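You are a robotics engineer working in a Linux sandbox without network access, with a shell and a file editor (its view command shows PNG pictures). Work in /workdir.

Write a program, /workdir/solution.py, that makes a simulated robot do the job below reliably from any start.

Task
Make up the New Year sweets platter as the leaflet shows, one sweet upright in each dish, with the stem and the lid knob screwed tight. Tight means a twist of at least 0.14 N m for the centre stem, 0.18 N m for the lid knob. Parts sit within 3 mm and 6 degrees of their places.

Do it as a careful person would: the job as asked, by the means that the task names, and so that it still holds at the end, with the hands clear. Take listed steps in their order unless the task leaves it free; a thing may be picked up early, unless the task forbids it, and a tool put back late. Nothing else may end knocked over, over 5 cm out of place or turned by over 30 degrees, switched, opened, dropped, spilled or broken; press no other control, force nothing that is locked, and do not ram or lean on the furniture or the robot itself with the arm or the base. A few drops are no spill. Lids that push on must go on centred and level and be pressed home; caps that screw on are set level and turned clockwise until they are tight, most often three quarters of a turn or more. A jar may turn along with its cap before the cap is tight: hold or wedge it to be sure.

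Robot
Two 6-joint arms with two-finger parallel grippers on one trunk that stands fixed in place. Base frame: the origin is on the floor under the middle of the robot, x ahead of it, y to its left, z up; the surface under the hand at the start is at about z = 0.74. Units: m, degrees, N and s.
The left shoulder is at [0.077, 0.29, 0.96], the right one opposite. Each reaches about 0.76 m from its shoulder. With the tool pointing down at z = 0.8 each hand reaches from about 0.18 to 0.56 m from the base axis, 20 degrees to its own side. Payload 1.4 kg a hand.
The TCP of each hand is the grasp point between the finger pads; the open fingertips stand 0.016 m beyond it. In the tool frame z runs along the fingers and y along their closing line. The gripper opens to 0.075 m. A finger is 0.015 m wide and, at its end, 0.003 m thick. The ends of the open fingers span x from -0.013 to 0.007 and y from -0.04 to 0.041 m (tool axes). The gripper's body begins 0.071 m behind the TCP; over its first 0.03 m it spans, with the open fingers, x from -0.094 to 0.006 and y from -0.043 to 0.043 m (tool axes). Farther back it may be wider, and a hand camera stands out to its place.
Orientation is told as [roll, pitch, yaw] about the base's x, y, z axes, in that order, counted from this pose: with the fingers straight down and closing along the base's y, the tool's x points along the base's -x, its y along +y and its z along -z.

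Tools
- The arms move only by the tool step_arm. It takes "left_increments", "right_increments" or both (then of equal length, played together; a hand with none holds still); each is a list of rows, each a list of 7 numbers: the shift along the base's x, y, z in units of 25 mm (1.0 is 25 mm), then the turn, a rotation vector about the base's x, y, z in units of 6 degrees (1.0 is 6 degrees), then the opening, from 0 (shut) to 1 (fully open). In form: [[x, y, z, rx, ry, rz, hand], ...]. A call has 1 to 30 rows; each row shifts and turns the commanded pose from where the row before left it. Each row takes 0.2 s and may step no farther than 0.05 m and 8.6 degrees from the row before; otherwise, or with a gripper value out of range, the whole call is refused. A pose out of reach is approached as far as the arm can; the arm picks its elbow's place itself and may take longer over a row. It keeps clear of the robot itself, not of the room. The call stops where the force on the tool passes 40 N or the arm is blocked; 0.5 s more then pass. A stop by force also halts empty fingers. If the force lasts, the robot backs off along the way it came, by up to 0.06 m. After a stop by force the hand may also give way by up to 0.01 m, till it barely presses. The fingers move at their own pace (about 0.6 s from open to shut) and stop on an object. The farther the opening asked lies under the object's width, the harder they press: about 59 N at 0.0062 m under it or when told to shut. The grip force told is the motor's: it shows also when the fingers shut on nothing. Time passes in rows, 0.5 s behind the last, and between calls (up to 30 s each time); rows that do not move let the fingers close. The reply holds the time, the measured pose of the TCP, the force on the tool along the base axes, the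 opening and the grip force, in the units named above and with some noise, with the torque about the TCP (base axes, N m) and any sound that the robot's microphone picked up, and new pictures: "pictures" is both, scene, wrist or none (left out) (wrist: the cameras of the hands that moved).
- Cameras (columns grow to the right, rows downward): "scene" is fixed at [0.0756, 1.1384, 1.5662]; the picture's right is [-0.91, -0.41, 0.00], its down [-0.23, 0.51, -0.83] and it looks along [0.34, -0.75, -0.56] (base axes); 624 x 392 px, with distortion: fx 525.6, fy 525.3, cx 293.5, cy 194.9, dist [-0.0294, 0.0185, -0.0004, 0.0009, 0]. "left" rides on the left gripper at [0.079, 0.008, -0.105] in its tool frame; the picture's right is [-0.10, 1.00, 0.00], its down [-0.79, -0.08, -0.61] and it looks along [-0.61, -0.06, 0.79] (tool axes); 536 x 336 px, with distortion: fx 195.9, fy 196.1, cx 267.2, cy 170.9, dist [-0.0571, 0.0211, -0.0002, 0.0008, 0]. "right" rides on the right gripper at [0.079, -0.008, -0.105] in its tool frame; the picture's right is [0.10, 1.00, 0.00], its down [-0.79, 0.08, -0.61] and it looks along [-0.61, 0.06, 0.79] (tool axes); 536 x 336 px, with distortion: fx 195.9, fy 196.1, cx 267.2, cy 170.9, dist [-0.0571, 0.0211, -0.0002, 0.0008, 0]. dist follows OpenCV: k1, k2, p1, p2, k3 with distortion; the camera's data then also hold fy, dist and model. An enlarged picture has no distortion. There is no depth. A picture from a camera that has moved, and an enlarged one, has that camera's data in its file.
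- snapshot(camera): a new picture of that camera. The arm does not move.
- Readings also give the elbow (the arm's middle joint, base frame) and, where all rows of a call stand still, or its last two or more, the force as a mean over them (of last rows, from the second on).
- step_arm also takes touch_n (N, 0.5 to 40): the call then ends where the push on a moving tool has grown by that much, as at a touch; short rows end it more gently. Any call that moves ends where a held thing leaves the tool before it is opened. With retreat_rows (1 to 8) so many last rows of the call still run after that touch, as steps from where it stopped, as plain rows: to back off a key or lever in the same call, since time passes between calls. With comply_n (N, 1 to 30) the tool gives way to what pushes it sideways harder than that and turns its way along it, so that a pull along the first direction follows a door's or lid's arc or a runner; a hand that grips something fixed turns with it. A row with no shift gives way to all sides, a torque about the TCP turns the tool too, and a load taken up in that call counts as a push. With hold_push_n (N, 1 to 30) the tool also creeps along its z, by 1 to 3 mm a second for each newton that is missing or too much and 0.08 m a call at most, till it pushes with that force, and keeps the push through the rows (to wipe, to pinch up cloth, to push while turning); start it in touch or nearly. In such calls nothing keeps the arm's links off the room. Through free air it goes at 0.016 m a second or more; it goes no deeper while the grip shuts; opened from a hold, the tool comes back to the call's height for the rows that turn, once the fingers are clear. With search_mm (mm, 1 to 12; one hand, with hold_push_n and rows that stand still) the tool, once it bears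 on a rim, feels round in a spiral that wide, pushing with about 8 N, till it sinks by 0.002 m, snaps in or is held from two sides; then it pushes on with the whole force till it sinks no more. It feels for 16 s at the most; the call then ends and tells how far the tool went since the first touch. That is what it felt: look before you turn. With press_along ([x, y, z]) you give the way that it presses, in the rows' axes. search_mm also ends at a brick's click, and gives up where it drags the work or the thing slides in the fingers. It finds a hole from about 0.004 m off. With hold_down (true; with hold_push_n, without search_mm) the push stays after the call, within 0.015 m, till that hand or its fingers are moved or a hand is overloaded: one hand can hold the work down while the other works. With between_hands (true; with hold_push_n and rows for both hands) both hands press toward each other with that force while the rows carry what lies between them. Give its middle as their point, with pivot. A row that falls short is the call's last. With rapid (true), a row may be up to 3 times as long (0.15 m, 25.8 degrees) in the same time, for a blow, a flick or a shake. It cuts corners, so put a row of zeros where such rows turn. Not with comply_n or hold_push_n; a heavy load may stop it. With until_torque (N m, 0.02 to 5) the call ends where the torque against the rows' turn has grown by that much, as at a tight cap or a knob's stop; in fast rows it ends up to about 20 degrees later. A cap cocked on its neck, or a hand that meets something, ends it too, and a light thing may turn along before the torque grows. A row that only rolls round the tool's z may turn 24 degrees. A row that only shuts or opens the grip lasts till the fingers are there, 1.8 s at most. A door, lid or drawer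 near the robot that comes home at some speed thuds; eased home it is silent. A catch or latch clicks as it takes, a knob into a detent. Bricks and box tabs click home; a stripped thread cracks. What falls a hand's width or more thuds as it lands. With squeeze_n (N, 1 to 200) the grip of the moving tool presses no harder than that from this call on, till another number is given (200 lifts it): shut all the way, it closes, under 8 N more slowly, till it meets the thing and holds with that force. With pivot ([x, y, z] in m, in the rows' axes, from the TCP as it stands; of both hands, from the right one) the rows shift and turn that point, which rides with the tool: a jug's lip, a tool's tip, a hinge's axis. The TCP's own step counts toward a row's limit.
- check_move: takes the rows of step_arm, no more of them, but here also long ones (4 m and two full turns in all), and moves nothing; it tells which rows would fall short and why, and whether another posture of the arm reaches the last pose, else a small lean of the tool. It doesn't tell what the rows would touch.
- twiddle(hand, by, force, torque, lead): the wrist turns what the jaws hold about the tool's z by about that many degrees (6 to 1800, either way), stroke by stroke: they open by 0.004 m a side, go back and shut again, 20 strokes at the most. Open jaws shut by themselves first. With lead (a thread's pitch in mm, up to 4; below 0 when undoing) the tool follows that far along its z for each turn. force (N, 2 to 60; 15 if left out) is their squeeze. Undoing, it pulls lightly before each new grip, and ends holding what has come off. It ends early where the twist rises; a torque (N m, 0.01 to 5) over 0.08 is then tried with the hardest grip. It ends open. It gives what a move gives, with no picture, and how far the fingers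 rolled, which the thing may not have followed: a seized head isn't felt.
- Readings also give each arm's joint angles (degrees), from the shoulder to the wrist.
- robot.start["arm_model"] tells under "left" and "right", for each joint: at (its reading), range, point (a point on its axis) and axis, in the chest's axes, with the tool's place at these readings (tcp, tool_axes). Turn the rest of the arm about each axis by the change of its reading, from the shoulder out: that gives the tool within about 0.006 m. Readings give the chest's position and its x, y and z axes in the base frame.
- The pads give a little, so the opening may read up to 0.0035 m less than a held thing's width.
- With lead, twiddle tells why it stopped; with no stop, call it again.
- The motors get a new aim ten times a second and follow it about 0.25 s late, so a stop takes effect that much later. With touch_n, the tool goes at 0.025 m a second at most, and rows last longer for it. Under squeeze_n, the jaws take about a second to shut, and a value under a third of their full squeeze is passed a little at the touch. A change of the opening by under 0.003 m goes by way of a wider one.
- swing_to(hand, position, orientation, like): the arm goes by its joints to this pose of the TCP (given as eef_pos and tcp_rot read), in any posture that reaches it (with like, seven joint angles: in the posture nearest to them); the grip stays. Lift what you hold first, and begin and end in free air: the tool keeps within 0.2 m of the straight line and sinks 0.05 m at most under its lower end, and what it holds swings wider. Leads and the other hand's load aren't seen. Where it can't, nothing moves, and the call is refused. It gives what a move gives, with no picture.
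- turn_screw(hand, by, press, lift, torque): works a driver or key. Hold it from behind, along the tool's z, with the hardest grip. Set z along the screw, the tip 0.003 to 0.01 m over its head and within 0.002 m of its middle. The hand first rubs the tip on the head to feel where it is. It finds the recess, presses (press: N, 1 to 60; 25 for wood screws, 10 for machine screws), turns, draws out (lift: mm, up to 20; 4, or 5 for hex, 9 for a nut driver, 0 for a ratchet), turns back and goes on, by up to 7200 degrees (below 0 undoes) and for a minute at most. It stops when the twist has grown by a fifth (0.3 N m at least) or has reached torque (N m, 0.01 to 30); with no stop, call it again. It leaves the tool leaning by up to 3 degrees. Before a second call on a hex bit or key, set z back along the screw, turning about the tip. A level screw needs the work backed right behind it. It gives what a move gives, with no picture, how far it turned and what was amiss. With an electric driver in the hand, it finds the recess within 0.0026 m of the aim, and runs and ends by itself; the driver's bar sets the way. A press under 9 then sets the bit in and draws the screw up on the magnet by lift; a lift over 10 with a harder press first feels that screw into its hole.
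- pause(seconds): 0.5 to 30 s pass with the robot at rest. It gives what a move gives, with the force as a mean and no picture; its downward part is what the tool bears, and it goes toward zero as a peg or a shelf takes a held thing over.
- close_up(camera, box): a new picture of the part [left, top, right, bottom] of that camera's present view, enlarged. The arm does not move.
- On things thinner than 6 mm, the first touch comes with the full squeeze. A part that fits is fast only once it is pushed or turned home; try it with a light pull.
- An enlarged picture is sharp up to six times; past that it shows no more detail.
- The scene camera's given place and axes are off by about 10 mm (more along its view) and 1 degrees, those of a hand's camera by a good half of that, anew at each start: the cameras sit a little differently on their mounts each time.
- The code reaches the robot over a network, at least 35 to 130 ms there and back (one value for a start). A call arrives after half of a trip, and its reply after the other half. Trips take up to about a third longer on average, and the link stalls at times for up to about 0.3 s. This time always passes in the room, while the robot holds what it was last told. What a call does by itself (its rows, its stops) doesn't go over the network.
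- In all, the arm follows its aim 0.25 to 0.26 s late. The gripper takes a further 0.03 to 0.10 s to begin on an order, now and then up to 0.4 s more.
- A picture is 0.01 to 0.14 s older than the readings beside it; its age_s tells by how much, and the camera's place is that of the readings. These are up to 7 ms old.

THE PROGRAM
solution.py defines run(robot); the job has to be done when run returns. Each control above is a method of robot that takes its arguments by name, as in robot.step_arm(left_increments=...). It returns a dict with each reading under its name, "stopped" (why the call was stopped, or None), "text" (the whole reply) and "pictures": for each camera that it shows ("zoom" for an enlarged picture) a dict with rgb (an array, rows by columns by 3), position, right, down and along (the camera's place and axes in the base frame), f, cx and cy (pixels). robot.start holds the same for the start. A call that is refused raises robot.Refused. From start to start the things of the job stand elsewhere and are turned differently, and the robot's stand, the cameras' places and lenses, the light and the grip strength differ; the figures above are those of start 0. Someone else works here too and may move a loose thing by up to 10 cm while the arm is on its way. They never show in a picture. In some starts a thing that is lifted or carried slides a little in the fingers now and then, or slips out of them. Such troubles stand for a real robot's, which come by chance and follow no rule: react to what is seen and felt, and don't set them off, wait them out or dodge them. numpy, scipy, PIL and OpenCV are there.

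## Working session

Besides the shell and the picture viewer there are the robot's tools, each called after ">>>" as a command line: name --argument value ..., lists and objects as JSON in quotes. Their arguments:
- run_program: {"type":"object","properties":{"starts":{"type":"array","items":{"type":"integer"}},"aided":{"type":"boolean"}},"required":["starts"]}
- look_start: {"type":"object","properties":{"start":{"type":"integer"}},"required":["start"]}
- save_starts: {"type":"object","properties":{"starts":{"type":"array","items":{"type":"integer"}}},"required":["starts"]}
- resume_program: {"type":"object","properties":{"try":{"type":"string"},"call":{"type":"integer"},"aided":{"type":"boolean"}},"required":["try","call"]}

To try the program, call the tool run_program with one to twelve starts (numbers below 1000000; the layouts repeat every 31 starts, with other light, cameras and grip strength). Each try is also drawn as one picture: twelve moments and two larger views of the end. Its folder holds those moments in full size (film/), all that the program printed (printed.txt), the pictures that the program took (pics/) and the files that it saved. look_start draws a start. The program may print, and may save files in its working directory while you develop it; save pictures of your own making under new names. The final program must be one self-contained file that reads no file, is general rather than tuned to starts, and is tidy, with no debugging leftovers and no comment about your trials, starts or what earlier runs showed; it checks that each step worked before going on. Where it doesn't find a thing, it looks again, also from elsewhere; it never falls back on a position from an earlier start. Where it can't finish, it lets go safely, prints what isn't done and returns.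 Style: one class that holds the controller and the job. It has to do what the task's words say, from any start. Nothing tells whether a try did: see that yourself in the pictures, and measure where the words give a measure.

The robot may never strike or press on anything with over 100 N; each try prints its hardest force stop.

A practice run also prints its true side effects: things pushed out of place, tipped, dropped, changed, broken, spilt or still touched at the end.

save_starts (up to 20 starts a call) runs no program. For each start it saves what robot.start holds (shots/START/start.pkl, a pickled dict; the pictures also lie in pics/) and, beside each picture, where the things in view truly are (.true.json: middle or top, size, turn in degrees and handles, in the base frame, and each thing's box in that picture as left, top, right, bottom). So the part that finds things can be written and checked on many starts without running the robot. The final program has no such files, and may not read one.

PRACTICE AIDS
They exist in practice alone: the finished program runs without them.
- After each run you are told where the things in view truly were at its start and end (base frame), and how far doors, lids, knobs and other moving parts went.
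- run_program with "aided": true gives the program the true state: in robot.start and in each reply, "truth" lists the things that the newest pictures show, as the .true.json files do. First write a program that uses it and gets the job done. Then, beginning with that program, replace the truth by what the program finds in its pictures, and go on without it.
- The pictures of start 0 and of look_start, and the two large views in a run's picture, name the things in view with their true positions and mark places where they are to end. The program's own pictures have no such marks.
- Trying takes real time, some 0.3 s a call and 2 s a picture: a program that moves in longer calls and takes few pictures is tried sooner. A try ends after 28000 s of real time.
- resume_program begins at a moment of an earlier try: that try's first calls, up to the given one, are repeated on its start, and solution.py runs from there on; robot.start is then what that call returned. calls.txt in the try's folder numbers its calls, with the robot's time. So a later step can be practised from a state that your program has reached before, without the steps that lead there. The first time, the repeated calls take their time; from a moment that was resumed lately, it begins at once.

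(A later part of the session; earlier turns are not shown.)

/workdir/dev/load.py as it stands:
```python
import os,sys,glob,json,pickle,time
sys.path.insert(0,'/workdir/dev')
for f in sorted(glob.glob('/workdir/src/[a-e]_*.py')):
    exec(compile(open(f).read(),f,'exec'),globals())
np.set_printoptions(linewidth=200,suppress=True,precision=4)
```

```bash
cd /workdir && cat dev/spy.py dev/build.py dev/ed.py dev/replay.py dev/vis.py dev/mock.py
```

```text
# ================================================================ DEV HOOKS
import pickle, sys, time, traceback, functools
np.set_printoptions(linewidth=200, suppress=True, precision=4)
KIND={'round platter':('platter',90),'cream petal dish':('cream',90),'green petal dish':('green',90),'jelly cup':('jelly',0),'chocolate ingot':('ingot',0),'platter lid':('lid',0),'centre stem':('stem',0),'lid knob':('knob',0)}
class Spy:
    def __init__(s,robot):
        s.robot=robot;s.start=robot.start;s.Refused=robot.Refused;s.log=[];s.last=robot.start;s.truth=robot.start.get('truth',[]);s.n=0
    def __getattr__(s,name):
        def call(**k):
            s.n+=1
            r=getattr(s.robot,name)(**k)
            s.log.append((name,k,{a:({c:{d:e for d,e in p.items() if d!='rgb'} for c,p in b.items()} if a=='pictures' else b) for a,b in r.items()}))
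            if 'left_eef_pos' in r: s.last=r
            if r.get('truth') and r.get('pictures'): s.truth=r['truth']
            if r.get('stopped'): say('   !! stop:',r['stopped'][:150])
            if r.get('sound') or 'sound' in r.get('text','').lower(): say('   !! sound:',[l for l in r['text'].split('\n') if 'sound' in l.lower()])
            return r
        return call
DEV=SimpleNamespace(spy=None,out=sys.stdout,depth=0,job=None)
def say(*a): print(f'{DEV.spy.n:4d} {DEV.spy.last["time"]:6.1f}',' '*DEV.depth,*a,file=DEV.out,flush=True)
def truth_of(kind,T):
    c=[t for t in DEV.spy.truth if KIND.get(t['name'],(0,))[0]==kind]
    if not c or T is None: return 'no truth'
    t=min(c,key=lambda t:np.hypot(*(np.array(t['centre'][:2])-T[:2,3])))
    mid=apply(T,[0,0,dict(stem=.034,lid=.025).get(kind,.013)]);f=KINDS[kind].folds
    return 'err mm %s z %.1f yaw %.1f tilt est %.1f true %s'%(((mid[:2]-t['centre'][:2])*1e3).round(1),(T[2,3]-t['foot_top_z'][0])*1e3,0 if f==24 else wrapped(heading(T)/DEG-t['yaw']-KIND[t['name']][1],360/f),lean_of(T)/DEG,t['tilt'])
def fT(T): return 'None' if T is None else '[%.1f %.1f %.1f y%.0f]'%(T[0,3]*1e3,T[1,3]*1e3,(T[2,3]-TABLE)*1e3,heading(T)/DEG)
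def hook_(name,before=None,after=None):
    f=getattr(Job,name)
    @functools.wraps(f)
    def g(self,*a,**k):
        if before: say(name,before(self,*a,**k))
        DEV.depth+=1
        try: r=f(self,*a,**k)
        finally: DEV.depth-=1
        if after: say(name,'->',after(self,r,*a,**k))
        return r
    setattr(Job,name,g)
def ft(arm): r=DEV.spy.last;return 'F %s M %s w %.4f'%(r[arm.side+'_ft_force'],r[arm.side+'_ft_torque'],arm.width)
def fmove(m): return f'{m.arm.side} {m.thing.kind}#{m.thing.number} {fT(m.source)} to {fT(m.goal)} {"seat" if m.seat else "spot"} strain {m.strain:.2f} tilt {np.arccos(-m.grasp.tool[2,2])/DEG:.0f} at {(m.grasp.tool[:2,3]*1e3).round()}'
def all_things(j):
    DEV.spy.truth=getattr(DEV,'all',DEV.spy.start.get('truth',[]))
    return ''.join(f'\n      {t.kind}#{t.number} {"LOST" if t.lost else fT(t.T)} {truth_of(t.kind,t.T)}' for t in j.things)+''.join(f'\n      {a.side} {(a.errors[:6]/DEG).round(1)} {(a.errors[6:9]*1e3).round(1)} {(a.errors[9:12]/DEG).round(2)} {(a.errors[12:15]*1e3).round(1)} {(a.errors[15:]/DEG).round(2)}' for a in j.arms.values())
hook_('make_out',after=lambda j,r,v:all_things(j))
hook_('check_fingers',after=lambda j,r,a:f'{a.side} {(a.errors[6:9]*1e3).round(1)} {(a.errors[9:12]/DEG).round(2)}')
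hook_('carry',before=lambda j,m:fmove(m))
hook_('drag',before=lambda j,g:fT(j.platter.T)+' to '+fT(g),after=lambda j,r,g:fT(j.platter.T)+truth_of('platter',j.platter.T))
hook_('hook',before=lambda j,t:fT(t.T))
hook_('recover',before=lambda j:'')
hook_('screw_down',before=lambda j,t:t.kind)
hook_('pick',after=lambda j,r,m:ft(m.arm))
hook_('measure',after=None)
hook_('recognise',after=lambda j,r,v,t:f'{t.kind} {r} {fT(t.T)} {truth_of(t.kind,t.T)}')
hook_('look_after',after=lambda j,r,v,t:f'{t.kind} {fT(t.T)} {truth_of(t.kind,t.T)}')
_ch=Job.check_hold
def ch_(j,a):
    h=a.held;_ch(j,a);T=j.tool(a);say('check_hold',f'change {(step_between(T@h,T@a.held)/np.repeat([1e-3,DEG],3)).round(1)} {truth_of(a.thing.kind,T@a.held)}')
Job.check_hold=ch_
def _n(j,*a,**k): DEV.n0=DEV.spy.n
_trim=Job.trim
def trim_(j,arm,point,goal,within,landing=False):
    n=DEV.spy.n;b=apply(j.tool(arm),point)-goal;_trim(j,arm,point,goal,within,landing);say('trim',(b*1e3).round(1),'->',((apply(j.tool(arm),point)-goal)*1e3).round(1),DEV.spy.n-n,'calls')
Job.trim=trim_
hook_('nod',after=lambda j,r,a,p,z:f'{(apply(j.tool(a),p)[2]-z)*1e3:.1f} mm over aim, at {(apply(j.tool(a),p)*1e3).round(1)} '+ft(a))
hook_('tighten',after=lambda j,r,a,*x:f'{bool(r)} q6 {a.q[5]/DEG:.1f} '+ft(a))
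hook_('clasp',after=lambda j,r,a,*x:f'q6 {a.q[5]/DEG:.1f} z {(j.tool(a)[2,3]-TABLE)*1e3:.1f} '+ft(a))
def run(robot):
    DEV.spy=Spy(robot);DEV.out=open('out.txt','w');t0=time.process_time()
    globals()['print']=lambda *a,**k:(__import__('builtins').print(*a,**k),'file' in k or say('PRINT',*a))
    try:
        DEV.job=Job(DEV.spy)
        (globals().get('experiment') or Job.work)(DEV.job)
    except BaseException:
        traceback.print_exc(file=DEV.out);raise
    finally:
        say('end; cpu',round(time.process_time()-t0))
        pickle.dump(dict(start={k:v for k,v in robot.start.items()},log=DEV.spy.log),open('log.pkl','wb'));DEV.out.close()
"""build.py [final] [extra.py ...]"""
import sys,glob
src=''.join(open(f).read() for f in sorted(glob.glob('/workdir/src/[a-e]_*.py')))
if 'final' not in sys.argv:
    src+=open('/workdir/dev/spy.py').read()+''.join(open(f).read() for f in sys.argv[1:])
open('/workdir/solution.py','w').write(src)
def sub(p,*pairs):
    p='/workdir/'+p;s=open(p).read()
    for a,b in zip(pairs[::2],pairs[1::2]):
        assert s.count(a)==1,(p,a,s.count(a));s=s.replace(a,b)
    open(p,'w').write(s)
def between(p,a,b,new):
    p='/workdir/'+p;s=open(p).read();assert s.count(a)==1,(a,s.count(a));i=s.index(a);j=s.index(b,i+1) if b else len(s);open(p,'w').write(s[:i]+new+s[j:])
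A,B,C,D,E='src/a_geometry.py src/b_shapes.py src/c_vision.py src/d_plan.py src/e_job.py'.split()
"""replay(run) re-runs a try's own solution.py on its log; returns records of every measure() call (cached in the run folder)."""
import sys,os,pickle,glob,io,contextlib,copy
import numpy as np,cv2
from types import SimpleNamespace
import functools
@functools.lru_cache(None)
def files(run):
    L=pickle.load(open(f'/workdir/runs/{run}/log.pkl','rb'))['log'];ns=[(n+1,c) for n,l in enumerate(L) for c in l[2].get('pictures') or {}]
    fs=sorted((f for f in glob.glob(f'/workdir/runs/{run}/pics/*.png') if '/000_' not in f),key=lambda f:int(os.path.basename(f).split('_')[0]))
    assert len(ns)==len(fs),(len(ns),len(fs));return dict(zip(ns,fs))
def picture(run,n,cam): return cv2.imread(files(run)[n,cam])[...,::-1].copy()
class Done(BaseException): pass
def replay(run,again=False):
    cache=f'/workdir/runs/{run}/replay.pkl'
    if os.path.exists(cache) and not again: return pickle.load(open(cache,'rb'))
    D=pickle.load(open(f'/workdir/runs/{run}/log.pkl','rb'))
    class R:
        class Refused(Exception): pass
        start=D['start'];n=0
        def __getattr__(s,name):
            def call(**k):
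                if s.n>=len(D['log']): raise Done()
                nm,_,r=D['log'][s.n];s.n+=1;assert nm==name,(s.n,nm,name)
                return dict(r,pictures={c:dict(p,rgb=picture(run,s.n,c)) for c,p in (r.get('pictures') or {}).items()})
            return call
    G={'__name__':'sol'};exec(compile(open(f'/workdir/runs/{run}/solution.py').read(),'sol','exec'),G);r=R();J=G['Job'];rec=[];views={}
    look=J.look
    def look_(j,arm,*a,**k):
        v=look(j,arm,*a,**k);v.n=r.n;v.cam='zoom' if a or k else arm.side;v.width=arm.width;views[v.n]=v;v.holding=arm.thing and arm.thing.kind;v.held=arm.held;return v
    J.look=look_;meas=J.measure
    def meas_(j,view,thing,T,spread,reach,*a,**k):
        f=meas(j,view,thing,T,spread,reach,*a,**k)
        rec.append(SimpleNamespace(n=view.n,at=r.n,kind=thing.kind,number=thing.number,guess=T,spread=spread,T=f and f.T,match=f and f.match,shown=f and f.shown,C=view.T,tool=view.tool,parts=j.parts(thing),held=thing is view.arm.thing,caller=sys._getframe(1).f_code.co_name,
            others=[(t.kind,t.T) for t in j.resting(thing)],platter=j.platter.T));return f
    J.measure=meas_;cwd=os.getcwd();os.makedirs('/tmp/replay%d'%os.getpid(),exist_ok=True);os.chdir('/tmp/replay%d'%os.getpid())
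    try:
        with contextlib.redirect_stdout(io.StringIO()): G['run'](r)
    except Done: pass
    except Exception as e: print('replay ended by',repr(e))
    os.chdir(cwd)
    out=SimpleNamespace(run=run,rec=rec,views={n:SimpleNamespace(n=n,run=run,cam=v.cam,side=v.arm.side,T=v.T,tool=v.tool,bent=v.bent,width=v.width,focal=v.focal,centre=v.centre,dist=v.dist,holding=v.holding,held=v.held,truth=D['log'][n-1][2].get('truth')) for n,v in views.items()})
    pickle.dump(out,open(cache,'wb'));return out
if __name__=='__main__':
    for run in sys.argv[1:]: print(run,len(replay(run,True).rec))
import sys;sys.path.insert(0,'/workdir/dev')
from load import *
from replay import replay,picture
from mont import mont
KIND={'round platter':('platter',90),'cream petal dish':('cream',90),'green petal dish':('green',90),'jelly cup':('jelly',0),'chocolate ingot':('ingot',0),'platter lid':('lid',0),'centre stem':('stem',0),'lid knob':('knob',0)}
def load_view(R,n,rec=None):
    v=SimpleNamespace(**vars(R.views[n]));v.rgb=picture(R.run,n,v.cam);v.image=cv2.GaussianBlur(np.float32(v.rgb),(0,0),0.6)
    if rec is not None: v.T,v.tool=rec.C,rec.tool
    v.free=beside_hand(v,v.tool,v.width);return v
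def dots(im,px,col,k=1,o=(0,0)):
    for p in px:
        if abs(p).max()<5000: cv2.circle(im,(int(round((p[0]-o[0]+.5)*k-.5)),int(round((p[1]-o[1]+.5)*k-.5))),1,col,-1)
def show(view,fits,k=1,crop=False,size=420):
    rgb=view.rgb;o=(0,0)
    if crop:
        px=np.vstack([f.pixels for f in fits]);c=(px.min(0)+px.max(0))/2;h=max(np.ptp(px,axis=0).max()*.7,15);o=np.maximum(c-h,0).astype(int);rgb=rgb[o[1]:int(c[1]+h),o[0]:int(c[0]+h)];k=size/(2*h)
    im=cv2.resize(rgb,None,fx=k,fy=k,interpolation=cv2.INTER_CUBIC)
    for f in fits: dots(im,f.pixels[f.agree],(0,255,255),k,o);dots(im,f.pixels[~f.agree],(255,0,255),k,o)
    return im
"""Planner-level mock: ideal arms, true perception."""
import sys;sys.path.insert(0,'/workdir/dev')
from load import *
import load
from scipy.spatial.transform import Rotation as Rot
exec(open('/workdir/dev/spy.py').read(),vars(load));from load import *
def layout(st):
    tr=json.load(open(glob.glob(f'/workdir/shots/{st}/pics/*scene.true.json')[0]))['things']
    for f in glob.glob(f'/workdir/shots/{st}/pics/*t.true.json')+glob.glob(f'/workdir/shots/{st+31}/pics/*.true.json'):
        tr+=[t for t in json.load(open(f))['things'] if not any(u['name']==t['name'] and np.allclose(u['centre'],t['centre'],atol=.01) for u in tr)]
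    return [(KIND[t['name']][0],standing(t['centre'][:2],(t['yaw']+KIND[t['name']][1])*DEG)) for t in tr if t['name'] in KIND]
class Robot:
    class Refused(Exception): pass
    def __init__(s,st):
        s.start=pickle.load(open(f'/workdir/shots/{st}/start.pkl','rb'));s.T={h:read_pose(s.start,h) for h in SIDES};s.w={h:.075 for h in SIDES};s.t=0;s.turn=0
    def reply(s,stop=None):
        r=dict(s.start,time=round(s.t,1),stopped=stop,text='')
        for h in SIDES:
            q=joints_at(h,s.T[h])
            r[h+'_eef_pos']=s.T[h][:3,3].round(4);r[h+'_tcp_rot']=Rot.from_matrix(s.T[h][:3,:3]@DOWN).as_euler('xyz',degrees=True).round(1);r[h+'_joint angles']=np.insert(q/DEG,2,0).round(1);r[h+'_grip_width']=s.w[h]
        return r
    def step_arm(s,**k):
        stop=None
        for h in SIDES:
            assert len(k.get(h+'_increments',[0]))in range(1,31)
            for row in k.get(h+'_increments',[]):
                assert np.linalg.norm(row[:3])<=2 and np.linalg.norm(row[3:6])<=8.6/6 and 0<=row[6]<=1,row
                s.T[h]=moved(s.T[h],np.r_[np.array(row[:3])*.025,np.array(row[3:6])*6*DEG]);s.t+=.2
                a=DEV.job.arms[h];s.w[h]=row[6]*.075 or (SCREW_GRASPS[s.screw].width if s.screw else a.move.grasp.width if a.move else 0)
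        if 'until_torque' in k:
            s.turn+=1;stop='torque' if s.turn>3 else None
        json.dumps(k);s.t+=.6;return s.reply(stop)
    screw=None
LEAF={0:-.015,3:-.01,12:-.015,17:.015,11:.015}
def main(st,verbose):
    L=layout(st);r=Robot(st);DEV.spy=Spy(r);DEV.out=sys.stdout if verbose else open(f'/workdir/tmp/mock{st}.txt','w');ev=[]
    class J(Job):
        def look(s,arm,around=None): return SimpleNamespace(arm=arm,tool=s.tool(arm))
        def check_fingers(s,arm): pass
        def leaflet_in(s,views): return standing(s.platter.T[:2,3]+[.155,LEAF.get(st,0)])
        def refresh(s,view,reach=0): return {t.number for t in s.things}
        def measure(s,view,thing,T,*a): return SimpleNamespace(T=T)
        def check_hold(s,arm): pass
        def recognise(s,view,thing): thing.lost=False;return True
        def make_out(s,views):
            for k,T in L:
                t=next(t for t in s.things if t.kind==k and t.lost);t.T,t.lost=T,False
            for t in s.things:
                if t.lost: ev.append('MISSING '+t.kind)
            s.things=[t for t in s.things if not t.lost]
        def advance(s,kind): return True if not any(t.kind==kind for t in s.things) else Job.advance(s,kind)
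        def carry(s,m): ev.append(f'{m.thing.kind[:2]}{m.arm.side[0].upper()}{"" if m.seat else "*"}{m.strain:.1f}');Job.carry(s,m)
        def hook(s,t): ev.append('HOOK');Job.hook(s,t)
        def drag(s,g): ev.append(f'drag{s.platter.T[:2,3].round(2)}{g[:2,3].round(2)}');Job.drag(s,g)
        def screw_down(s,t): r.screw=t.kind;r.turn=0;Job.screw_down(s,t);r.screw=None
    t0=time.time();DEV.job=J(DEV.spy);DEV.job.work();print(st,' '.join(ev),'| calls',DEV.spy.n,'sim',round(r.t),'cpu',round(time.time()-t0),flush=True)
if __name__=='__main__':
    for st in [a for a in sys.argv[1:] if a!='v']: main(int(st),'v' in sys.argv)
```

```bash
cd /workdir && python3 dev/build.py && python3 dev/mock.py 0 2>&1 | tail -3
```

```text
The platter is made up.
0 jeL*0.1 jeR*0.1 drag[0.55 0.02][0.43 0.03] stR0.4 crL0.5 crL0.4 crL0.7 grL0.1 grL0.6 grL*1.5 grL1.1 jeL0.1 jeR0.1 jeR0.1 inL0.6 inR0.2 inR0.2 liR0.3 knR0.1 | calls 345 sim 740 cpu 12
```

>>> run_program --starts '[0,12]' --aided true

```text
start 0: the program ran to its end; ended at 2150 s after 1264 calls; force stops 0; side effects: none; picture: runs/016_start0/film.png
truly, at the start (base frame, m): round platter middle [0.552, 0.022, 0.752], turned -90.0 degrees; cream petal dish middle [0.397, 0.224, 0.752], turned -10.0 degrees; jelly cup middle [0.394, 0.09, 0.756], turned -176.0 degrees; green petal dish middle [0.388, 0.342, 0.752], turned 10.0 degrees; chocolate ingot middle [0.438, -0.137, 0.755], turned 2.0 degrees; cream petal dish middle [0.522, 0.235, 0.752], turned 85.0 degrees; jelly cup middle [0.366, -0.064, 0.756], turned -170.0 degrees; green petal dish middle [0.514, 0.495, 0.752], turned -90.0 degrees; chocolate ingot middle [0.366, -0.405, 0.755], turned 99.0 degrees; cream petal dish middle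 [0.643, 0.217, 0.752], turned 102.0 degrees; jelly cup middle [0.38, -0.201, 0.756], turned 128.0 degrees; green petal dish middle [0.723, 0.384, 0.752], turned 88.0 degrees; chocolate ingot middle [0.399, -0.292, 0.755], turned 160.0 degrees; platter lid middle [0.634, -0.367, 0.766], turned -165.0 degrees; centre stem middle [0.63, -0.159, 0.774], turned -93.0 degrees; lid knob middle [0.394, -0.468, 0.753], turned -107.0 degrees
truly, at the end (base frame, m): round platter middle [0.322, 0.052, 0.751], turned -2.0 degrees; cream petal dish middle [0.378, 0.015, 0.759], turned -122.0 degrees; jelly cup middle [0.462, 0.329, 0.756], turned -147.0 degrees; green petal dish middle [0.388, 0.342, 0.752], turned 10.0 degrees; chocolate ingot middle [0.438, -0.137, 0.755], turned 2.0 degrees; cream petal dish middle [0.324, 0.117, 0.757], turned -2.0 degrees; jelly cup middle [0.365, -0.112, 0.756], turned -170.0 degrees; green petal dish middle [0.514, 0.495, 0.752], turned -90.0 degrees; chocolate ingot middle [0.366, -0.405, 0.755], turned 99.0 degrees; cream petal dish middle [0.646, 0.212, 0.752], turned 102.0 degrees; jelly cup middle [0.38, -0.201, 0.756], turned 128.0 degrees; green petal dish middle [0.723, 0.384, 0.752], turned 88.0 degrees; chocolate ingot middle [0.399, -0.292, 0.755], turned 160.0 degrees; platter lid middle [0.634, -0.367, 0.766], turned -165.0 degrees; centre stem middle [0.321, 0.052, 0.785], turned 22.0 degrees; lid knob middle [0.394, -0.468, 0.753], turned -107.0 degrees
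Trying again: the fingers missed the centre stem.
Trying again: the fingers missed the centre stem.
Trying again: the fingers missed the centre stem.
Trying again: the fingers missed the centre stem.
Trying again: the fingers missed the centre stem.
Trying again: the fingers missed the centre stem.
Trying again: the cream dish doesn't go in.
Trying again: the cream dish doesn't sit in its place.
Trying again: the cream dish doesn't sit in its place.
Trying again: the cream dish doesn't sit in its place.
Trying again: the platter is not where it was.
Trying again: the platter is not where it was.
Trying again: the platter is not where it was.
Trying again: the platter is not where it was.
Trying again: the platter is not where it was.
Trying again: the platter is not where it was.
Trying again: the platter is not where it was.
Giving up: too many tries failed.
Not done: cream dish, green dish, green dish, green dish, jelly cup, jelly cup, jelly cup, chocolate ingot, chocolate ingot, chocolate ingot, lid, lid knob.

start 12: the program ran to its end; ended at 3476 s after 1792 calls; force stops 0; side effects: none; picture: runs/016_start12/film.png
truly, at the start (base frame, m): round platter middle [0.485, 0.024, 0.752], turned -88.0 degrees; cream petal dish middle [0.304, 0.271, 0.752], turned -80.0 degrees; jelly cup middle [0.307, 0.114, 0.756], turned -2.0 degrees; green petal dish middle [0.358, 0.44, 0.752], turned -178.0 degrees; chocolate ingot middle [0.313, -0.137, 0.755], turned -73.0 degrees; cream petal dish middle [0.457, 0.231, 0.752], turned -69.0 degrees; jelly cup middle [0.32, 0.017, 0.756], turned 3.0 degrees; green petal dish middle [0.509, 0.395, 0.752], turned -103.0 degrees; chocolate ingot middle [0.515, -0.175, 0.755], turned -122.0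 degrees; cream petal dish middle [0.605, 0.225, 0.752], turned 90.0 degrees; jelly cup middle [0.294, -0.251, 0.756], turned 59.0 degrees; green petal dish middle [0.7, 0.416, 0.752], turned 86.0 degrees; chocolate ingot middle [0.276, -0.327, 0.755], turned 118.0 degrees; platter lid middle [0.544, -0.369, 0.766], turned -2.0 degrees; centre stem middle [0.45, -0.213, 0.774], turned -143.0 degrees; lid knob middle [0.352, -0.391, 0.753], turned 128.0 degrees
truly, at the end (base frame, m): round platter middle [0.312, 0.051, 0.752], turned -92.0 degrees; cream petal dish middle [0.304, 0.271, 0.752], turned -80.0 degrees; jelly cup middle [0.278, 0.183, 0.756], turned 21.0 degrees; green petal dish middle [0.358, 0.44, 0.752], turned -178.0 degrees; chocolate ingot middle [0.313, -0.137, 0.755], turned -73.0 degrees; cream petal dish middle [0.457, 0.231, 0.752], turned -69.0 degrees; jelly cup middle [0.308, -0.091, 0.756], turned 36.0 degrees; green petal dish middle [0.509, 0.395, 0.752], turned -103.0 degrees; chocolate ingot middle [0.515, -0.175, 0.755], turned -122.0 degrees; cream petal dish middle [0.605, 0.225, 0.752], turned 90.0 degrees; jelly cup middle [0.294, -0.251, 0.756], turned 59.0 degrees; green petal dish middle [0.7, 0.416, 0.752], turned 86.0 degrees; chocolate ingot middle [0.276, -0.327, 0.755], turned 118.0 degrees; platter lid middle [0.544, -0.369, 0.766], turned -2.0 degrees; centre stem middle [0.312, 0.051, 0.786], turned -114.0 degrees; lid knob middle [0.352, -0.391, 0.753], turned 128.0 degrees
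Trying again: the jelly cup is not where it was.
Trying again: the fingers missed the centre stem.
Trying again: the fingers missed the centre stem.
Trying again: the fingers missed the centre stem.
Trying again: the fingers missed the centre stem.
Trying again: the fingers missed the centre stem.
Trying again: the centre stem doesn't get tight.
Trying again: the centre stem doesn't get tight.
Trying again: the fingers missed the centre stem.
Trying again: the fingers missed the centre stem.
Trying again: the fingers missed the centre stem.
Trying again: the fingers missed the centre stem.
Giving up: too many tries failed.
Not done: centre stem, cream dish, cream dish, cream dish, green dish, green dish, green dish, jelly cup, jelly cup, jelly cup, chocolate ingot, chocolate ingot, chocolate ingot, lid, lid knob.
```

```bash
cd /workdir && sed -n 1,200p runs/016_start0/out.txt | cut -c1-200
```

```text
   3    6.0  check_fingers -> left [-6.7  4.5  2.4] [-0.27  0.16  0.06]
  14   24.2  check_fingers -> left [-6.7  4.2  2.4] [-0.41  0.17  0.03]
  22   39.9  check_fingers -> right [-4.4  4.4  9.3] [ 0.29 -0.08  0.02]
  33   57.9  check_fingers -> right [-4.5  4.5  9.2] [ 0.34 -0.02 -0.  ]
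  38   66.8  make_out -> 
      platter#0 [552.0 -2.3 0.0 y-4] err mm [  0.  -24.3] z 0.0 yaw -3.5 tilt est 0.0 true 0
      stem#1 [622.1 -188.0 0.0 y-0] err mm [ -7.9 -29. ] z 0.0 yaw 0.0 tilt est 0.0 true 0
      cream#2 [533.2 214.0 0.0 y172] err mm [ 11.2 -21. ] z 0.0 yaw -2.9 tilt est 0.0 true 0
      cream#3 [407.2 209.3 0.0 y76] err mm [ 10.2 -14.7] z 0.0 yaw -3.7 tilt est 0.0 true 0
      cream#4 [652.9 189.6 0.0 y-171] err mm [  9.9 -27.4] z 0.0 yaw -3.5 tilt est 0.0 true 0
      green#5 [405.6 327.8 0.0 y97] err mm [ 17.6 -14.2] z 0.0 yaw -2.9 tilt est 0.0 true 0
      green#6 [743.8 352.2 0.0 y174] err mm [ 20.8 -31.8] z 0.0 yaw -3.5 tilt est 0.0 true 0
      green#7 [540.4 473.9 0.0 y-3] err mm [ 26.4 -21.1] z 0.0 yaw -3.4 tilt est 0.0 true 0
      jelly#8 [360.7 -79.3 0.0 y0] err mm [ -5.3 -15.3] z 0.0 yaw 0.0 tilt est 0.0 true 0
      jelly#9 [366.9 -217.2 0.0 y0] err mm [-13.1 -16.2] z 0.0 yaw 0.0 tilt est 0.0 true 0
      jelly#10 [397.3 76.0 0.0 y0] err mm [  3.3 -14. ] z 0.0 yaw 0.0 tilt est 0.0 true 0
      ingot#11 [429.6 -155.4 0.0 y-1] err mm [ -8.4 -18.4] z 0.0 yaw -2.9 tilt est 0.0 true 0
      ingot#12 [381.3 -309.3 0.0 y-25] err mm [-17.7 -17.3] z 0.0 yaw -4.5 tilt est 0.0 true 0
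      ingot#13 [342.2 -420.4 0.0 y-83] err mm [-23.8 -15.4] z 0.0 yaw -1.8 tilt est 0.0 true 0
      lid#14 [615.3 -397.2 0.0 y-0] err mm [-18.7 -30.2] z 0.0 yaw 0.0 tilt est 0.0 true 0
      knob#15 [367.5 -484.7 0.0 y-0] err mm [-26.5 -16.7] z 0.0 yaw 0.0 tilt est 0.0 true 0
      left [ 3.9  0.5 -0.9  2.6  3.4 -2.1] [-6.2  4.6  2.9] [-0.3  -0.4   0.16] [20.3 -2.2 -6.3] [-0.09 -1.35]
      right [-2.9 -0.5  0.2 -0.4  0.8 -0.8] [-4.2  4.7 10.2] [ 0.52 -0.51 -0.32] [-20.3   2.1  -4.8] [ 0.06 -1.07]
  38   66.8  carry right jelly#8 [360.7 -79.3 0.0 y30] to [360.0 -125.0 0.0 y30] spot strain 0.10 tilt 10 at [-4.  0.]
  40  100.8    look_after -> jelly [363.2 -79.0 0.0 y30] err mm [ -2.8 -15. ] z 0.0 yaw 0.0 tilt est 0.0 true 0
  41  103.0    trim [ 0.4 -0.6 19.1] -> [ 0.4 -0.6 19.1] 0 calls
  42  104.8    trim [ 0.3 -0.9 -0.2] -> [ 0.3 -0.9 -0.2] 0 calls
  44  108.1   pick -> F [0.6, 0.2, -0.3] M [0.03, 0.01, 0.02] w 0.0428
  46  110.2   check_hold change [ 0.8  0.4  0.9 -0.  -0.  -0. ] err mm [ -5.4 -14.2] z 0.0 yaw 0.0 tilt est 0.4 true 0
  50  115.3   trim [-2.3  1.3  7. ] -> [3.3 1.3 7. ] 3 calls
  51  117.0   nod -> 2.7 mm over aim, at [ 359.6 -126.1  739.7] F [-1.8, -0.6, 3.5] M [0.05, -0.01, 0.01] w 0.0428
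  54  121.5  carry left jelly#10 [397.3 76.0 0.0 y-30] to [480.0 310.0 0.0 y0] spot strain 0.10 tilt 10 at [-4.  0.]
  57  132.1    look_after -> jelly [399.5 76.2 0.0 y-30] err mm [  5.5 -13.8] z 0.0 yaw 0.0 tilt est 0.0 true 0
  59  135.2    trim [-0.4  1.4 19.3] -> [ 0.4  0.  19.3] 1 calls
  60  136.9    trim [-1.1  1.2  0.1] -> [-1.1  1.2  0.1] 0 calls
  62  140.8   pick -> F [1.6, -0.6, 0.2] M [0.02, 0.03, -0.01] w 0.0429
  64  144.7   check_hold change [ 1.6  0.1  1.1  0.  -0.  -0. ] err mm [ 18.5 -19.1] z 1.2 yaw 0.0 tilt est 0.4 true 1
  67  148.7   trim [-0.5 -1.9  6.4] -> [3.9 0.5 6.3] 2 calls
  68  150.5   nod -> 4.4 mm over aim, at [481.1 310.6 741.4] F [-4.1, 0.6, 4.3] M [0.0, 0.02, -0.01] w 0.0431
  71  154.8  drag [554.4 -1.1 0.0 y-4] to [430.0 30.0 0.0 y-4]
  74  164.7    look_after -> platter [552.1 -3.5 0.0 y-4] err mm [  0.1 -25.5] z 0.0 yaw -3.8 tilt est 0.0 true 0
  76  168.4    trim [ 0.2 -2.5 17.5] -> [-0.3  0.7 17.6] 1 calls
  77  170.8    trim [-0.  -1.1  0.9] -> [-0.  -1.1  0.9] 0 calls
  79  174.0   pick -> F [-1.5, -0.9, -0.8] M [-0.1, -0.01, 0.16] w 0.0086
  84  183.9   recognise -> platter True [437.1 23.1 0.0 y-7] err mm [ -0.9 -16.9] z 0.0 yaw -2.6 tilt est 0.0 true 0
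  84  183.9  drag -> [437.1 23.1 0.0 y-7]err mm [ -0.9 -16.9] z 0.0 yaw -2.6 tilt est 0.0 true 0
  84  183.9  carry right stem#1 [622.1 -188.0 0.0 y15] to [437.1 23.1 11.5 y38] seat strain 0.41 tilt 38 at [-7.  0.]
  86  189.8    look_after -> stem [621.4 -185.5 0.0 y15] err mm [ -8.6 -26.5] z 0.0 yaw 0.0 tilt est 0.0 true 0
  87  191.7    trim [-1.4 -0.3 19.1] -> [-1.4 -0.3 19.1] 0 calls
  88  193.5    trim [-0.7 -0.3 -0.2] -> [-0.7 -0.3 -0.2] 0 calls
  90  196.6   pick -> F [-0.7, 0.8, 0.1] M [-0.02, -0.03, 0.02] w 0.0227
  92  200.4   look_after -> platter [438.7 20.5 0.0 y-7] err mm [  0.7 -19.5] z 0.0 yaw -2.8 tilt est 0.0 true 0
  93  200.4   check_hold change [ 1.   0.5  1.2 -0.  -0.   0. ] err mm [  3.6 -17.5] z -0.4 yaw 0.0 tilt est 1.2 true 1
 102  210.1   trim [-2.3  1.4  7.5] -> [3.2 2.6 9.8] 8 calls
 103  211.9   nod -> 9.9 mm over aim, at [438.9  20.4 762.9] F [-3.5, -3.6, 5.4] M [-0.06, 0.01, -0.03] w 0.0227
 104  213.7   nod -> -0.3 mm over aim, at [440.4  21.8 768.7] F [2.7, 2.2, -2.1] M [-0.04, 0.01, 0.0] w 0.0227
 106  215.6   trim [2.7 2.1 4.7] -> [0.7 0.5 3.5] 2 calls
 107  217.4   nod -> 9.9 mm over aim, at [437.1  19.1 762.9] F [-3.5, -2.7, 4.5] M [-0.07, 0.04, -0.01] w 0.0227
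 108  219.1   nod -> -1.4 mm over aim, at [438.5  20.3 767.6] F [2.2, 1.7, -2.6] M [0.01, 0.03, -0.02] w 0.0227
 114  225.0   trim [-1.2 -1.   3.6] -> [1.9 1.5 5.6] 6 calls
 115  226.8   nod -> 5.9 mm over aim, at [440.7  22.  758.9] F [-0.2, -0.1, 1.6] M [-0.03, 0.04, 0.01] w 0.0227
 119  231.3   look_after -> stem [437.7 21.2 17.2 y38] err mm [ -1.1 -18.8] z 1.2 yaw 0.0 tilt est 1.3 true 0
 119  231.3  screw_down stem
 122  242.0   look_after -> platter [440.5 25.1 0.0 y-7] err mm [  2.5 -14.9] z 0.0 yaw -2.8 tilt est 0.0 true 0
 125  249.1   trim [-0.4  2.4 -0.1] -> [-0.4  1.  -0. ] 1 calls
 127  252.5   clasp -> q6 53.4 z 45.5 F [-2.1, 1.7, -0.3] M [0.03, 0.02, -0.04] w 0.0248
 132  264.8   trim [ 0.4  2.1 -0.7] -> [-0.4  1.  -0.7] 1 calls
 134  268.1   clasp -> q6 53.6 z 44.6 F [-0.2, -0.8, 0.0] M [-0.01, 0.08, -0.03] w 0.0250
 139  280.6   trim [-1.1  2.5 -1.6] -> [-0.3  1.  -1.4] 1 calls
 141  283.5   clasp -> q6 53.4 z 44.1 F [-1.6, 0.8, -0.7] M [0.04, 0.0, 0.02] w 0.0235
 146  295.1   trim [-0.2  1.4 -1.4] -> [-0.2  1.1 -1.4] 1 calls
 148  297.9   clasp -> q6 53.5 z 43.9 F [-0.1, 0.8, 0.2] M [-0.01, 0.05, 0.02] w 0.0233
 153  310.5   trim [ 0.2  1.7 -1.7] -> [-0.4  0.9 -1.7] 1 calls
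 155  313.2   clasp -> q6 53.6 z 43.5 F [-0.4, 0.8, 0.3] M [0.08, 0.12, -0.02] w 0.0242
 161  326.7   trim [-0.5  1.6 -1.8] -> [-1.   0.6 -1.8] 2 calls
 163  329.6   clasp -> q6 54.0 z 43.4 F [0.7, -0.7, -0.8] M [0.11, 0.08, -0.01] w 0.0246
 168  342.5   trim [-0.2  0.7 -0.7] -> [-0.2  0.7 -0.7] 0 calls
 170  345.9   clasp -> q6 53.7 z 44.6 F [-0.3, 1.0, 0.3] M [0.08, 0.09, -0.1] w 0.0239
 175  358.5   trim [-1.1  1.1 -0.7] -> [-0.3 -0.2 -0.5] 1 calls
 177  361.3   clasp -> q6 54.1 z 44.7 F [-1.5, 1.5, -0.1] M [0.11, 0.1, -0.03] w 0.0241
 181  372.8   trim [-0.   0.3 -0.5] -> [-0.   0.3 -0.5] 0 calls
 183  375.7   clasp -> q6 54.0 z 44.8 F [-2.2, 1.8, -0.4] M [0.07, 0.04, -0.02] w 0.0242
 187  387.8   trim [ 0.1 -0.5 -0.9] -> [ 0.1 -0.5 -0.9] 0 calls
 189  390.5   clasp -> q6 54.0 z 44.4 F [-2.2, 1.3, 0.2] M [0.04, -0.01, 0.0] w 0.0244
 194  403.6   trim [-1.3  0.5 -1.4] -> [-0.4 -0.9 -1.2] 1 calls
 196  406.3   clasp -> q6 54.4 z 44.1 F [-0.1, 1.7, 0.5] M [0.01, 0.03, -0.02] w 0.0249
 200  417.1   trim [ 0.1 -0.7 -1.5] -> [ 0.1 -0.7 -1.5] 0 calls
 202  419.8   clasp -> q6 54.3 z 43.8 F [0.0, 0.9, -0.3] M [0.11, 0.0, -0.01] w 0.0242
 206  431.1   trim [ 0.  -1.  -2.2] -> [ 0.  -1.  -2.2] 0 calls
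 208  433.9   clasp -> q6 54.5 z 43.2 F [-0.7, 0.5, 1.6] M [0.12, -0.01, 0.01] w 0.0233
 213  446.3   trim [ 0.5 -0.8 -1.6] -> [ 0.5 -0.8 -1.6] 0 calls
 215  449.3   clasp -> q6 53.8 z 43.6 F [-0.1, 0.8, -0.1] M [0.08, 0.07, -0.02] w 0.0239
 220  462.4   trim [-1.9 -0.4 -1.7] -> [-0.2  0.7 -1.7] 1 calls
 222  465.5   clasp -> q6 54.5 z 43.7 F [2.5, -1.1, -0.3] M [0.14, 0.16, -0.02] w 0.0242
 223  470.9      !! stop: stopped in row 16 (left hand): the torque grew by the amount asked; the commanded pose is now the measured one
 225  472.6    clasp -> q6 -43.3 z 43.9 F [2.0, -0.4, 0.1] M [0.06, 0.05, -0.09] w 0.0223
 226  479.0   tighten -> False q6 -62.0 F [-2.7, -0.7, 6.6] M [0.22, 0.6, 0.57] w 0.0227
 233  490.6   trim [-0.6  3.  -2.2] -> [ 0.2  0.5 -1.9] 3 calls
 235  493.3   clasp -> q6 54.0 z 43.7 F [-2.0, 1.4, 0.1] M [0.06, 0.03, -0.07] w 0.0249
 236  495.6      !! stop: stopped in row 6 (left hand): the torque grew by the amount asked; the commanded pose is now the measured one
 238  497.3    clasp -> q6 26.4 z 44.0 F [-1.2, 0.7, 0.4] M [0.06, -0.08, -0.06] w 0.0221
 239  503.8   tighten -> False q6 10.4 F [0.0, -2.6, 7.8] M [0.43, 0.15, 0.72] w 0.0225
 247  515.5   trim [ 1.   2.1 -3.1] -> [ 0.2  0.8 -2.9] 1 calls
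 249  518.7   clasp -> q6 53.6 z 42.2 F [0.0, 0.3, -0.5] M [-0.02, -0.02, -0.07] w 0.0228
 250  522.0      !! stop: stopped in row 10 (left hand): the held thing left the tool; the commanded pose is now the measured one
 252  523.7  PRINT Trying again: the fingers missed the centre stem.
 252  523.7  recover 
 255  528.4  screw_down stem
 257  530.8   look_after -> platter [429.9 25.2 0.0 y-21] err mm [  5.9 -17.8] z 0.0 yaw -3.7 tilt est 0.0 true 0
 260  537.8   trim [-0.7  3.  -1.1] -> [-0.2  0.4 -0.9] 1 calls
 262  541.4   clasp -> q6 55.4 z 44.1 F [-1.3, 1.6, -0.3] M [0.08, 0.07, 0.03] w 0.0241
 263  542.9      !! stop: stopped in row 3 (left hand): the torque grew by the amount asked; the commanded pose is now the measured one
 265  544.6    clasp -> q6 40.5 z 44.5 F [-0.2, 0.1, 1.1] M [0.01, -0.01, -0.28] w 0.0241
 266  551.6   tighten -> False q6 20.4 F [0.9, -1.1, 7.1] M [0.09, 0.04, 0.05] w 0.0227
 271  559.6   trim [ 0.9  2.2 -2.8] -> [ 0.2 -0.8 -2.7] 1 calls
 273  562.3   clasp -> q6 56.9 z 42.2 F [0.2, -0.2, 0.3] M [0.18, 0.09, -0.01] w 0.0237
 274  563.6      !! stop: stopped in row 3 (left hand): the torque grew by the amount asked; the commanded pose is now the measured one
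 276  565.3    clasp -> q6 53.1 z 42.3 F [-1.0, 0.4, -0.8] M [0.22, 0.04, -0.02] w 0.0237
 277  571.7   tighten -> False q6 36.3 F [0.0, -1.8, 7.9] M [0.37, 0.15, 0.73] w 0.0238
 285  584.3   trim [-0.9  3.4 -3.1] -> [ 0.1 -0.6 -2.8] 1 calls
 287  587.2   clasp -> q6 53.2 z 42.1 F [0.7, -2.1, -0.6] M [0.27, 0.15, 0.04] w 0.0229
 288  590.6      !! stop: stopped in row 9 (left hand): the held thing left the tool; the commanded pose is now the measured one
 290  592.3  PRINT Trying again: the fingers missed the centre stem.
 290  592.3  recover 
 293  596.8  screw_down stem
 295  599.0   look_after -> platter [415.5 27.1 0.0 y-35] err mm [  3.5 -17.9] z 0.0 yaw -1.0 tilt est 0.0 true 0
 298  606.0   trim [-0.7  3.6 -1.4] -> [-0.2  0.5 -1.2] 1 calls
 300  609.3   clasp -> q6 54.2 z 43.9 F [-1.4, 1.4, -0.4] M [0.08, 0.05, -0.1] w 0.0237
 301  610.8      !! stop: stopped in row 5 (left hand): the torque grew by the amount asked; the commanded pose is now the measured one
 303  612.5    clasp -> q6 39.5 z 44.0 F [0.7, -0.9, 0.6] M [0.07, -0.06, -0.12] w 0.0231
 304  618.9   tighten -> False q6 24.8 F [0.1, -1.0, 6.0] M [0.1, 0.04, 0.64] w 0.0238
 311  630.1   trim [ 0.1  3.6 -3. ] -> [ 0.1 -0.1 -2.7] 1 calls
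 313  633.0   clasp -> q6 55.9 z 42.3 F [-3.0, 1.4, -0.8] M [0.08, 0.0, 0.03] w 0.0243
 314  635.0      !! stop: stopped in row 5 (left hand): the torque grew by the amount asked; the commanded pose is now the measured one
 316  636.7    clasp -> q6 38.7 z 42.7 F [1.4, -0.3, 1.2] M [0.1, -0.02, -0.02] w 0.0227
 317  644.3   tighten -> False q6 21.9 F [-1.8, -0.2, 7.0] M [0.1, -0.06, 0.83] w 0.0232
 325  656.5   trim [-0.4  3.  -3.2] -> [-0.1  0.6 -2.9] 1 calls
 327  659.2   clasp -> q6 53.6 z 42.1 F [0.4, -0.1, 0.0] M [0.16, 0.05, -0.01] w 0.0245
 328  661.9      !! stop: stopped in row 7 (left hand): the torque grew by the amount asked; the commanded pose is now the measured one
 330  663.6    clasp -> q6 26.2 z 42.8 F [1.8, -0.5, 0.9] M [0.01, 0.1, -0.21] w 0.0224
 331  670.0   tighten -> False q6 11.5 F [0.0, -1.7, 7.0] M [0.0, 0.04, 0.77] w 0.0224
 339  682.0   trim [-1.1  1.7 -3.3] -> [ 0.6 -0.5 -3.1] 1 calls
 341  685.0   clasp -> q6 54.7 z 41.8 F [-1.1, 1.0, 0.0] M [0.02, 0.02, 0.06] w 0.0234
 342  686.1      !! stop: stopped in row 3 (left hand): the torque grew by the amount asked; the commanded pose is now the measured one
 344  687.8    clasp -> q6 52.2 z 41.8 F [-0.8, -0.6, -0.6] M [0.12, -0.03, -0.03] w 0.0227
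 345  694.2   tighten -> False q6 36.1 F [-0.1, -1.8, 7.4] M [0.09, 0.14, 0.72] w 0.0237
 351  704.0   trim [ 1.5  1.1 -2.3] -> [ 0.9 -0.4 -2.3] 1 calls
 353  707.0   clasp -> q6 55.5 z 42.6 F [-0.1, 0.4, 0.3] M [0.18, 0.1, -0.1] w 0.0237
 354  708.5      !! stop: stopped in row 5 (left hand): the torque grew by the amount asked; the commanded pose is now the measured one
 356  710.2    clasp -> q6 45.5 z 42.5 F [-0.5, 1.2, -0.5] M [0.01, -0.03, 0.0] w 0.0228
 357  716.7   tighten -> False q6 29.1 F [0.4, -1.7, 7.5] M [0.1, 0.08, 0.69] w 0.0236
 362  724.9   trim [ 1.2  2.1 -2.5] -> [-0.4 -0.6 -2.4] 1 calls
 364  727.8   clasp -> q6 55.3 z 42.5 F [1.3, -1.0, 1.3] M [0.18, 0.1, -0.05] w 0.0240
 365  729.6      !! stop: stopped in row 6 (left hand): the torque grew by the amount asked; the commanded pose is now the measured one
 367  731.3    clasp -> q6 40.1 z 43.0 F [-0.3, -1.1, 0.9] M [0.17, 0.02, 0.02] w 0.0225
 368  737.7   tighten -> False q6 25.0 F [-1.6, 0.0, 7.8] M [0.24, -0.01, 0.81] w 0.0226
 385  759.0   trim [-1.1  3.2 -3. ] -> [-1.1  1.6 -2.9] 10 calls
 387  761.8   clasp -> q6 53.8 z 42.2 F [1.5, -0.7, 0.3] M [0.15, 0.01, -0.06] w 0.0244
 388  762.9      !! stop: stopped in row 3 (left hand): the torque grew by the amount asked; the commanded pose is now the measured one
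 390  764.6    clasp -> q6 50.6 z 42.2 F [-0.5, 0.3, -0.2] M [0.0, 0.0, -0.2] w 0.0239
 391  771.6   tighten -> False q6 32.4 F [-1.5, -0.4, 6.3] M [-0.01, -0.07, 0.3] w 0.0223
 400  784.7   trim [ 1.2  1.5 -2.6] -> [ 0.9  0.7 -2.6] 3 calls
 402  787.4   clasp -> q6 55.2 z 42.3 F [-0.7, 0.0, 0.7] M [0.09, 0.01, -0.03] w 0.0246
 403  790.0      !! stop: stopped in row 9 (left hand): the torque grew by the amount asked; the commanded pose is now the measured one
 405  792.3    clasp -> q6 24.1 z 43.2 F [0.8, 0.8, 0.8] M [0.0, 0.01, -0.09] w 0.0223
 406  798.7   tighten -> False q6 9.6 F [2.6, -5.2, 8.4] M [0.56, 0.18, 0.81] w 0.0230
 411  806.6   trim [ 1.1  2.3 -2. ] -> [ 0.4  0.7 -2. ] 1 calls
 413  809.7   clasp -> q6 58.4 z 42.8 F [-0.6, 0.1, 0.5] M [0.18, 0.0, 0.02] w 0.0236
 414  810.8      !! stop: stopped in row 3 (left hand): the torque grew by the amount asked; the commanded pose is now the measured one
 416  812.5    clasp -> q6 57.3 z 42.7 F [-1.0, 1.4, 0.5] M [0.29, 0.1, -0.02] w 0.0231
 417  819.0   tighten -> False q6 39.3 F [-0.3, -1.7, 5.7] M [0.3, 0.24, 0.45] w 0.0233
 422  827.6   trim [ 2.2  1.6 -2.7] -> [-0.7 -0.4 -2.9] 1 calls
 424  830.5   clasp -> q6 54.0 z 42.0 F [-1.1, 0.6, 1.2] M [0.0, 0.02, -0.03] w 0.0211
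 425  832.5      !! stop: stopped in row 7 (left hand): the held thing left the tool; the commanded pose is now the measured one
 427  834.4  PRINT Trying again: the fingers missed the centre stem.
 427  834.4  recover 
 430  838.8  screw_down stem
 432  841.6   look_after -> platter [395.4 27.3 0.0 y-23] err mm [  1.4 -15.7] z 0.0 yaw -27.5 tilt est 0.0 true 0
 434  847.8   trim [ 0.8 -0.1 -0.4] -> [ 0.8 -0.1 -0.4] 0 calls
 436  851.3   clasp -> q6 54.7 z 44.8 F [-0.5, 0.6, 0.9] M [0.08, 0.04, 0.06] w 0.0238
 437  852.5      !! stop: stopped in row 3 (left hand): the torque grew by the amount asked; the commanded pose is now the measured one
 439  854.2    clasp -> q6 49.9 z 44.8 F [0.0, -0.4, 0.6] M [0.2, 0.0, -0.03] w 0.0233
 440  860.7   tighten -> False q6 33.5 F [0.1, -3.8, 8.1] M [0.33, 0.14, 0.6] w 0.0239
 445  866.6   trim [ 0.9  0.9 -2. ] -> [-0.2 -0.6 -2.1] 2 calls
 447  869.3   clasp -> q6 63.4 z 42.8 F [2.5, -1.4, 1.2] M [0.21, 0.14, -0.06] w 0.0243
 448  871.0      !! stop: stopped in row 5 (left hand): the torque grew by the amount asked; the commanded pose is now the measured one
 450  872.7    clasp -> q6 44.4 z 43.3 F [-1.4, -1.0, -0.2] M [0.23, -0.05, 0.01] w 0.0225
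 451  879.1   tighten -> False q6 28.6 F [-2.0, -1.2, 7.8] M [0.39, 0.16, 0.76] w 0.0234
 456  887.4   trim [ 1.5  1.5 -2.3] -> [ 0.6 -0.2 -2.3] 1 calls
 458  890.1   clasp -> q6 57.0 z 42.5 F [-1.8, 1.4, 1.2] M [-0.04, -0.09, -0.03] w 0.0233
 459  895.0      !! stop: stopped in row 16 (left hand): the held thing left the tool; the commanded pose is now the measured one
 461  896.7  PRINT Trying again: the fingers missed the centre stem.
 461  896.7  recover 
 464  901.1  screw_down stem
 466  903.9   look_after -> platter [384.5 30.6 0.0 y-24] err mm [  4.5 -17.4] z 0.0 yaw -6.5 tilt est 0.0 true 0
 469  911.2   trim [ 0.5  3.4 -0.3] -> [-0.9  0.5 -0.1] 1 calls
 471  914.5   clasp -> q6 55.0 z 45.2 F [0.0, 1.3, -0.3] M [0.06, 0.07, -0.07] w 0.0245
 472  916.4      !! stop: stopped in row 5 (left hand): the torque grew by the amount asked; the commanded pose is now the measured one
 474  918.6    clasp -> q6 35.4 z 45.4 F [1.4, 0.2, 0.6] M [0.05, -0.01, -0.29] w 0.0227
 475  925.0   tighten -> False q6 20.8 F [0.2, -2.6, 8.8] M [0.13, 0.1, 0.79] w 0.0229
```

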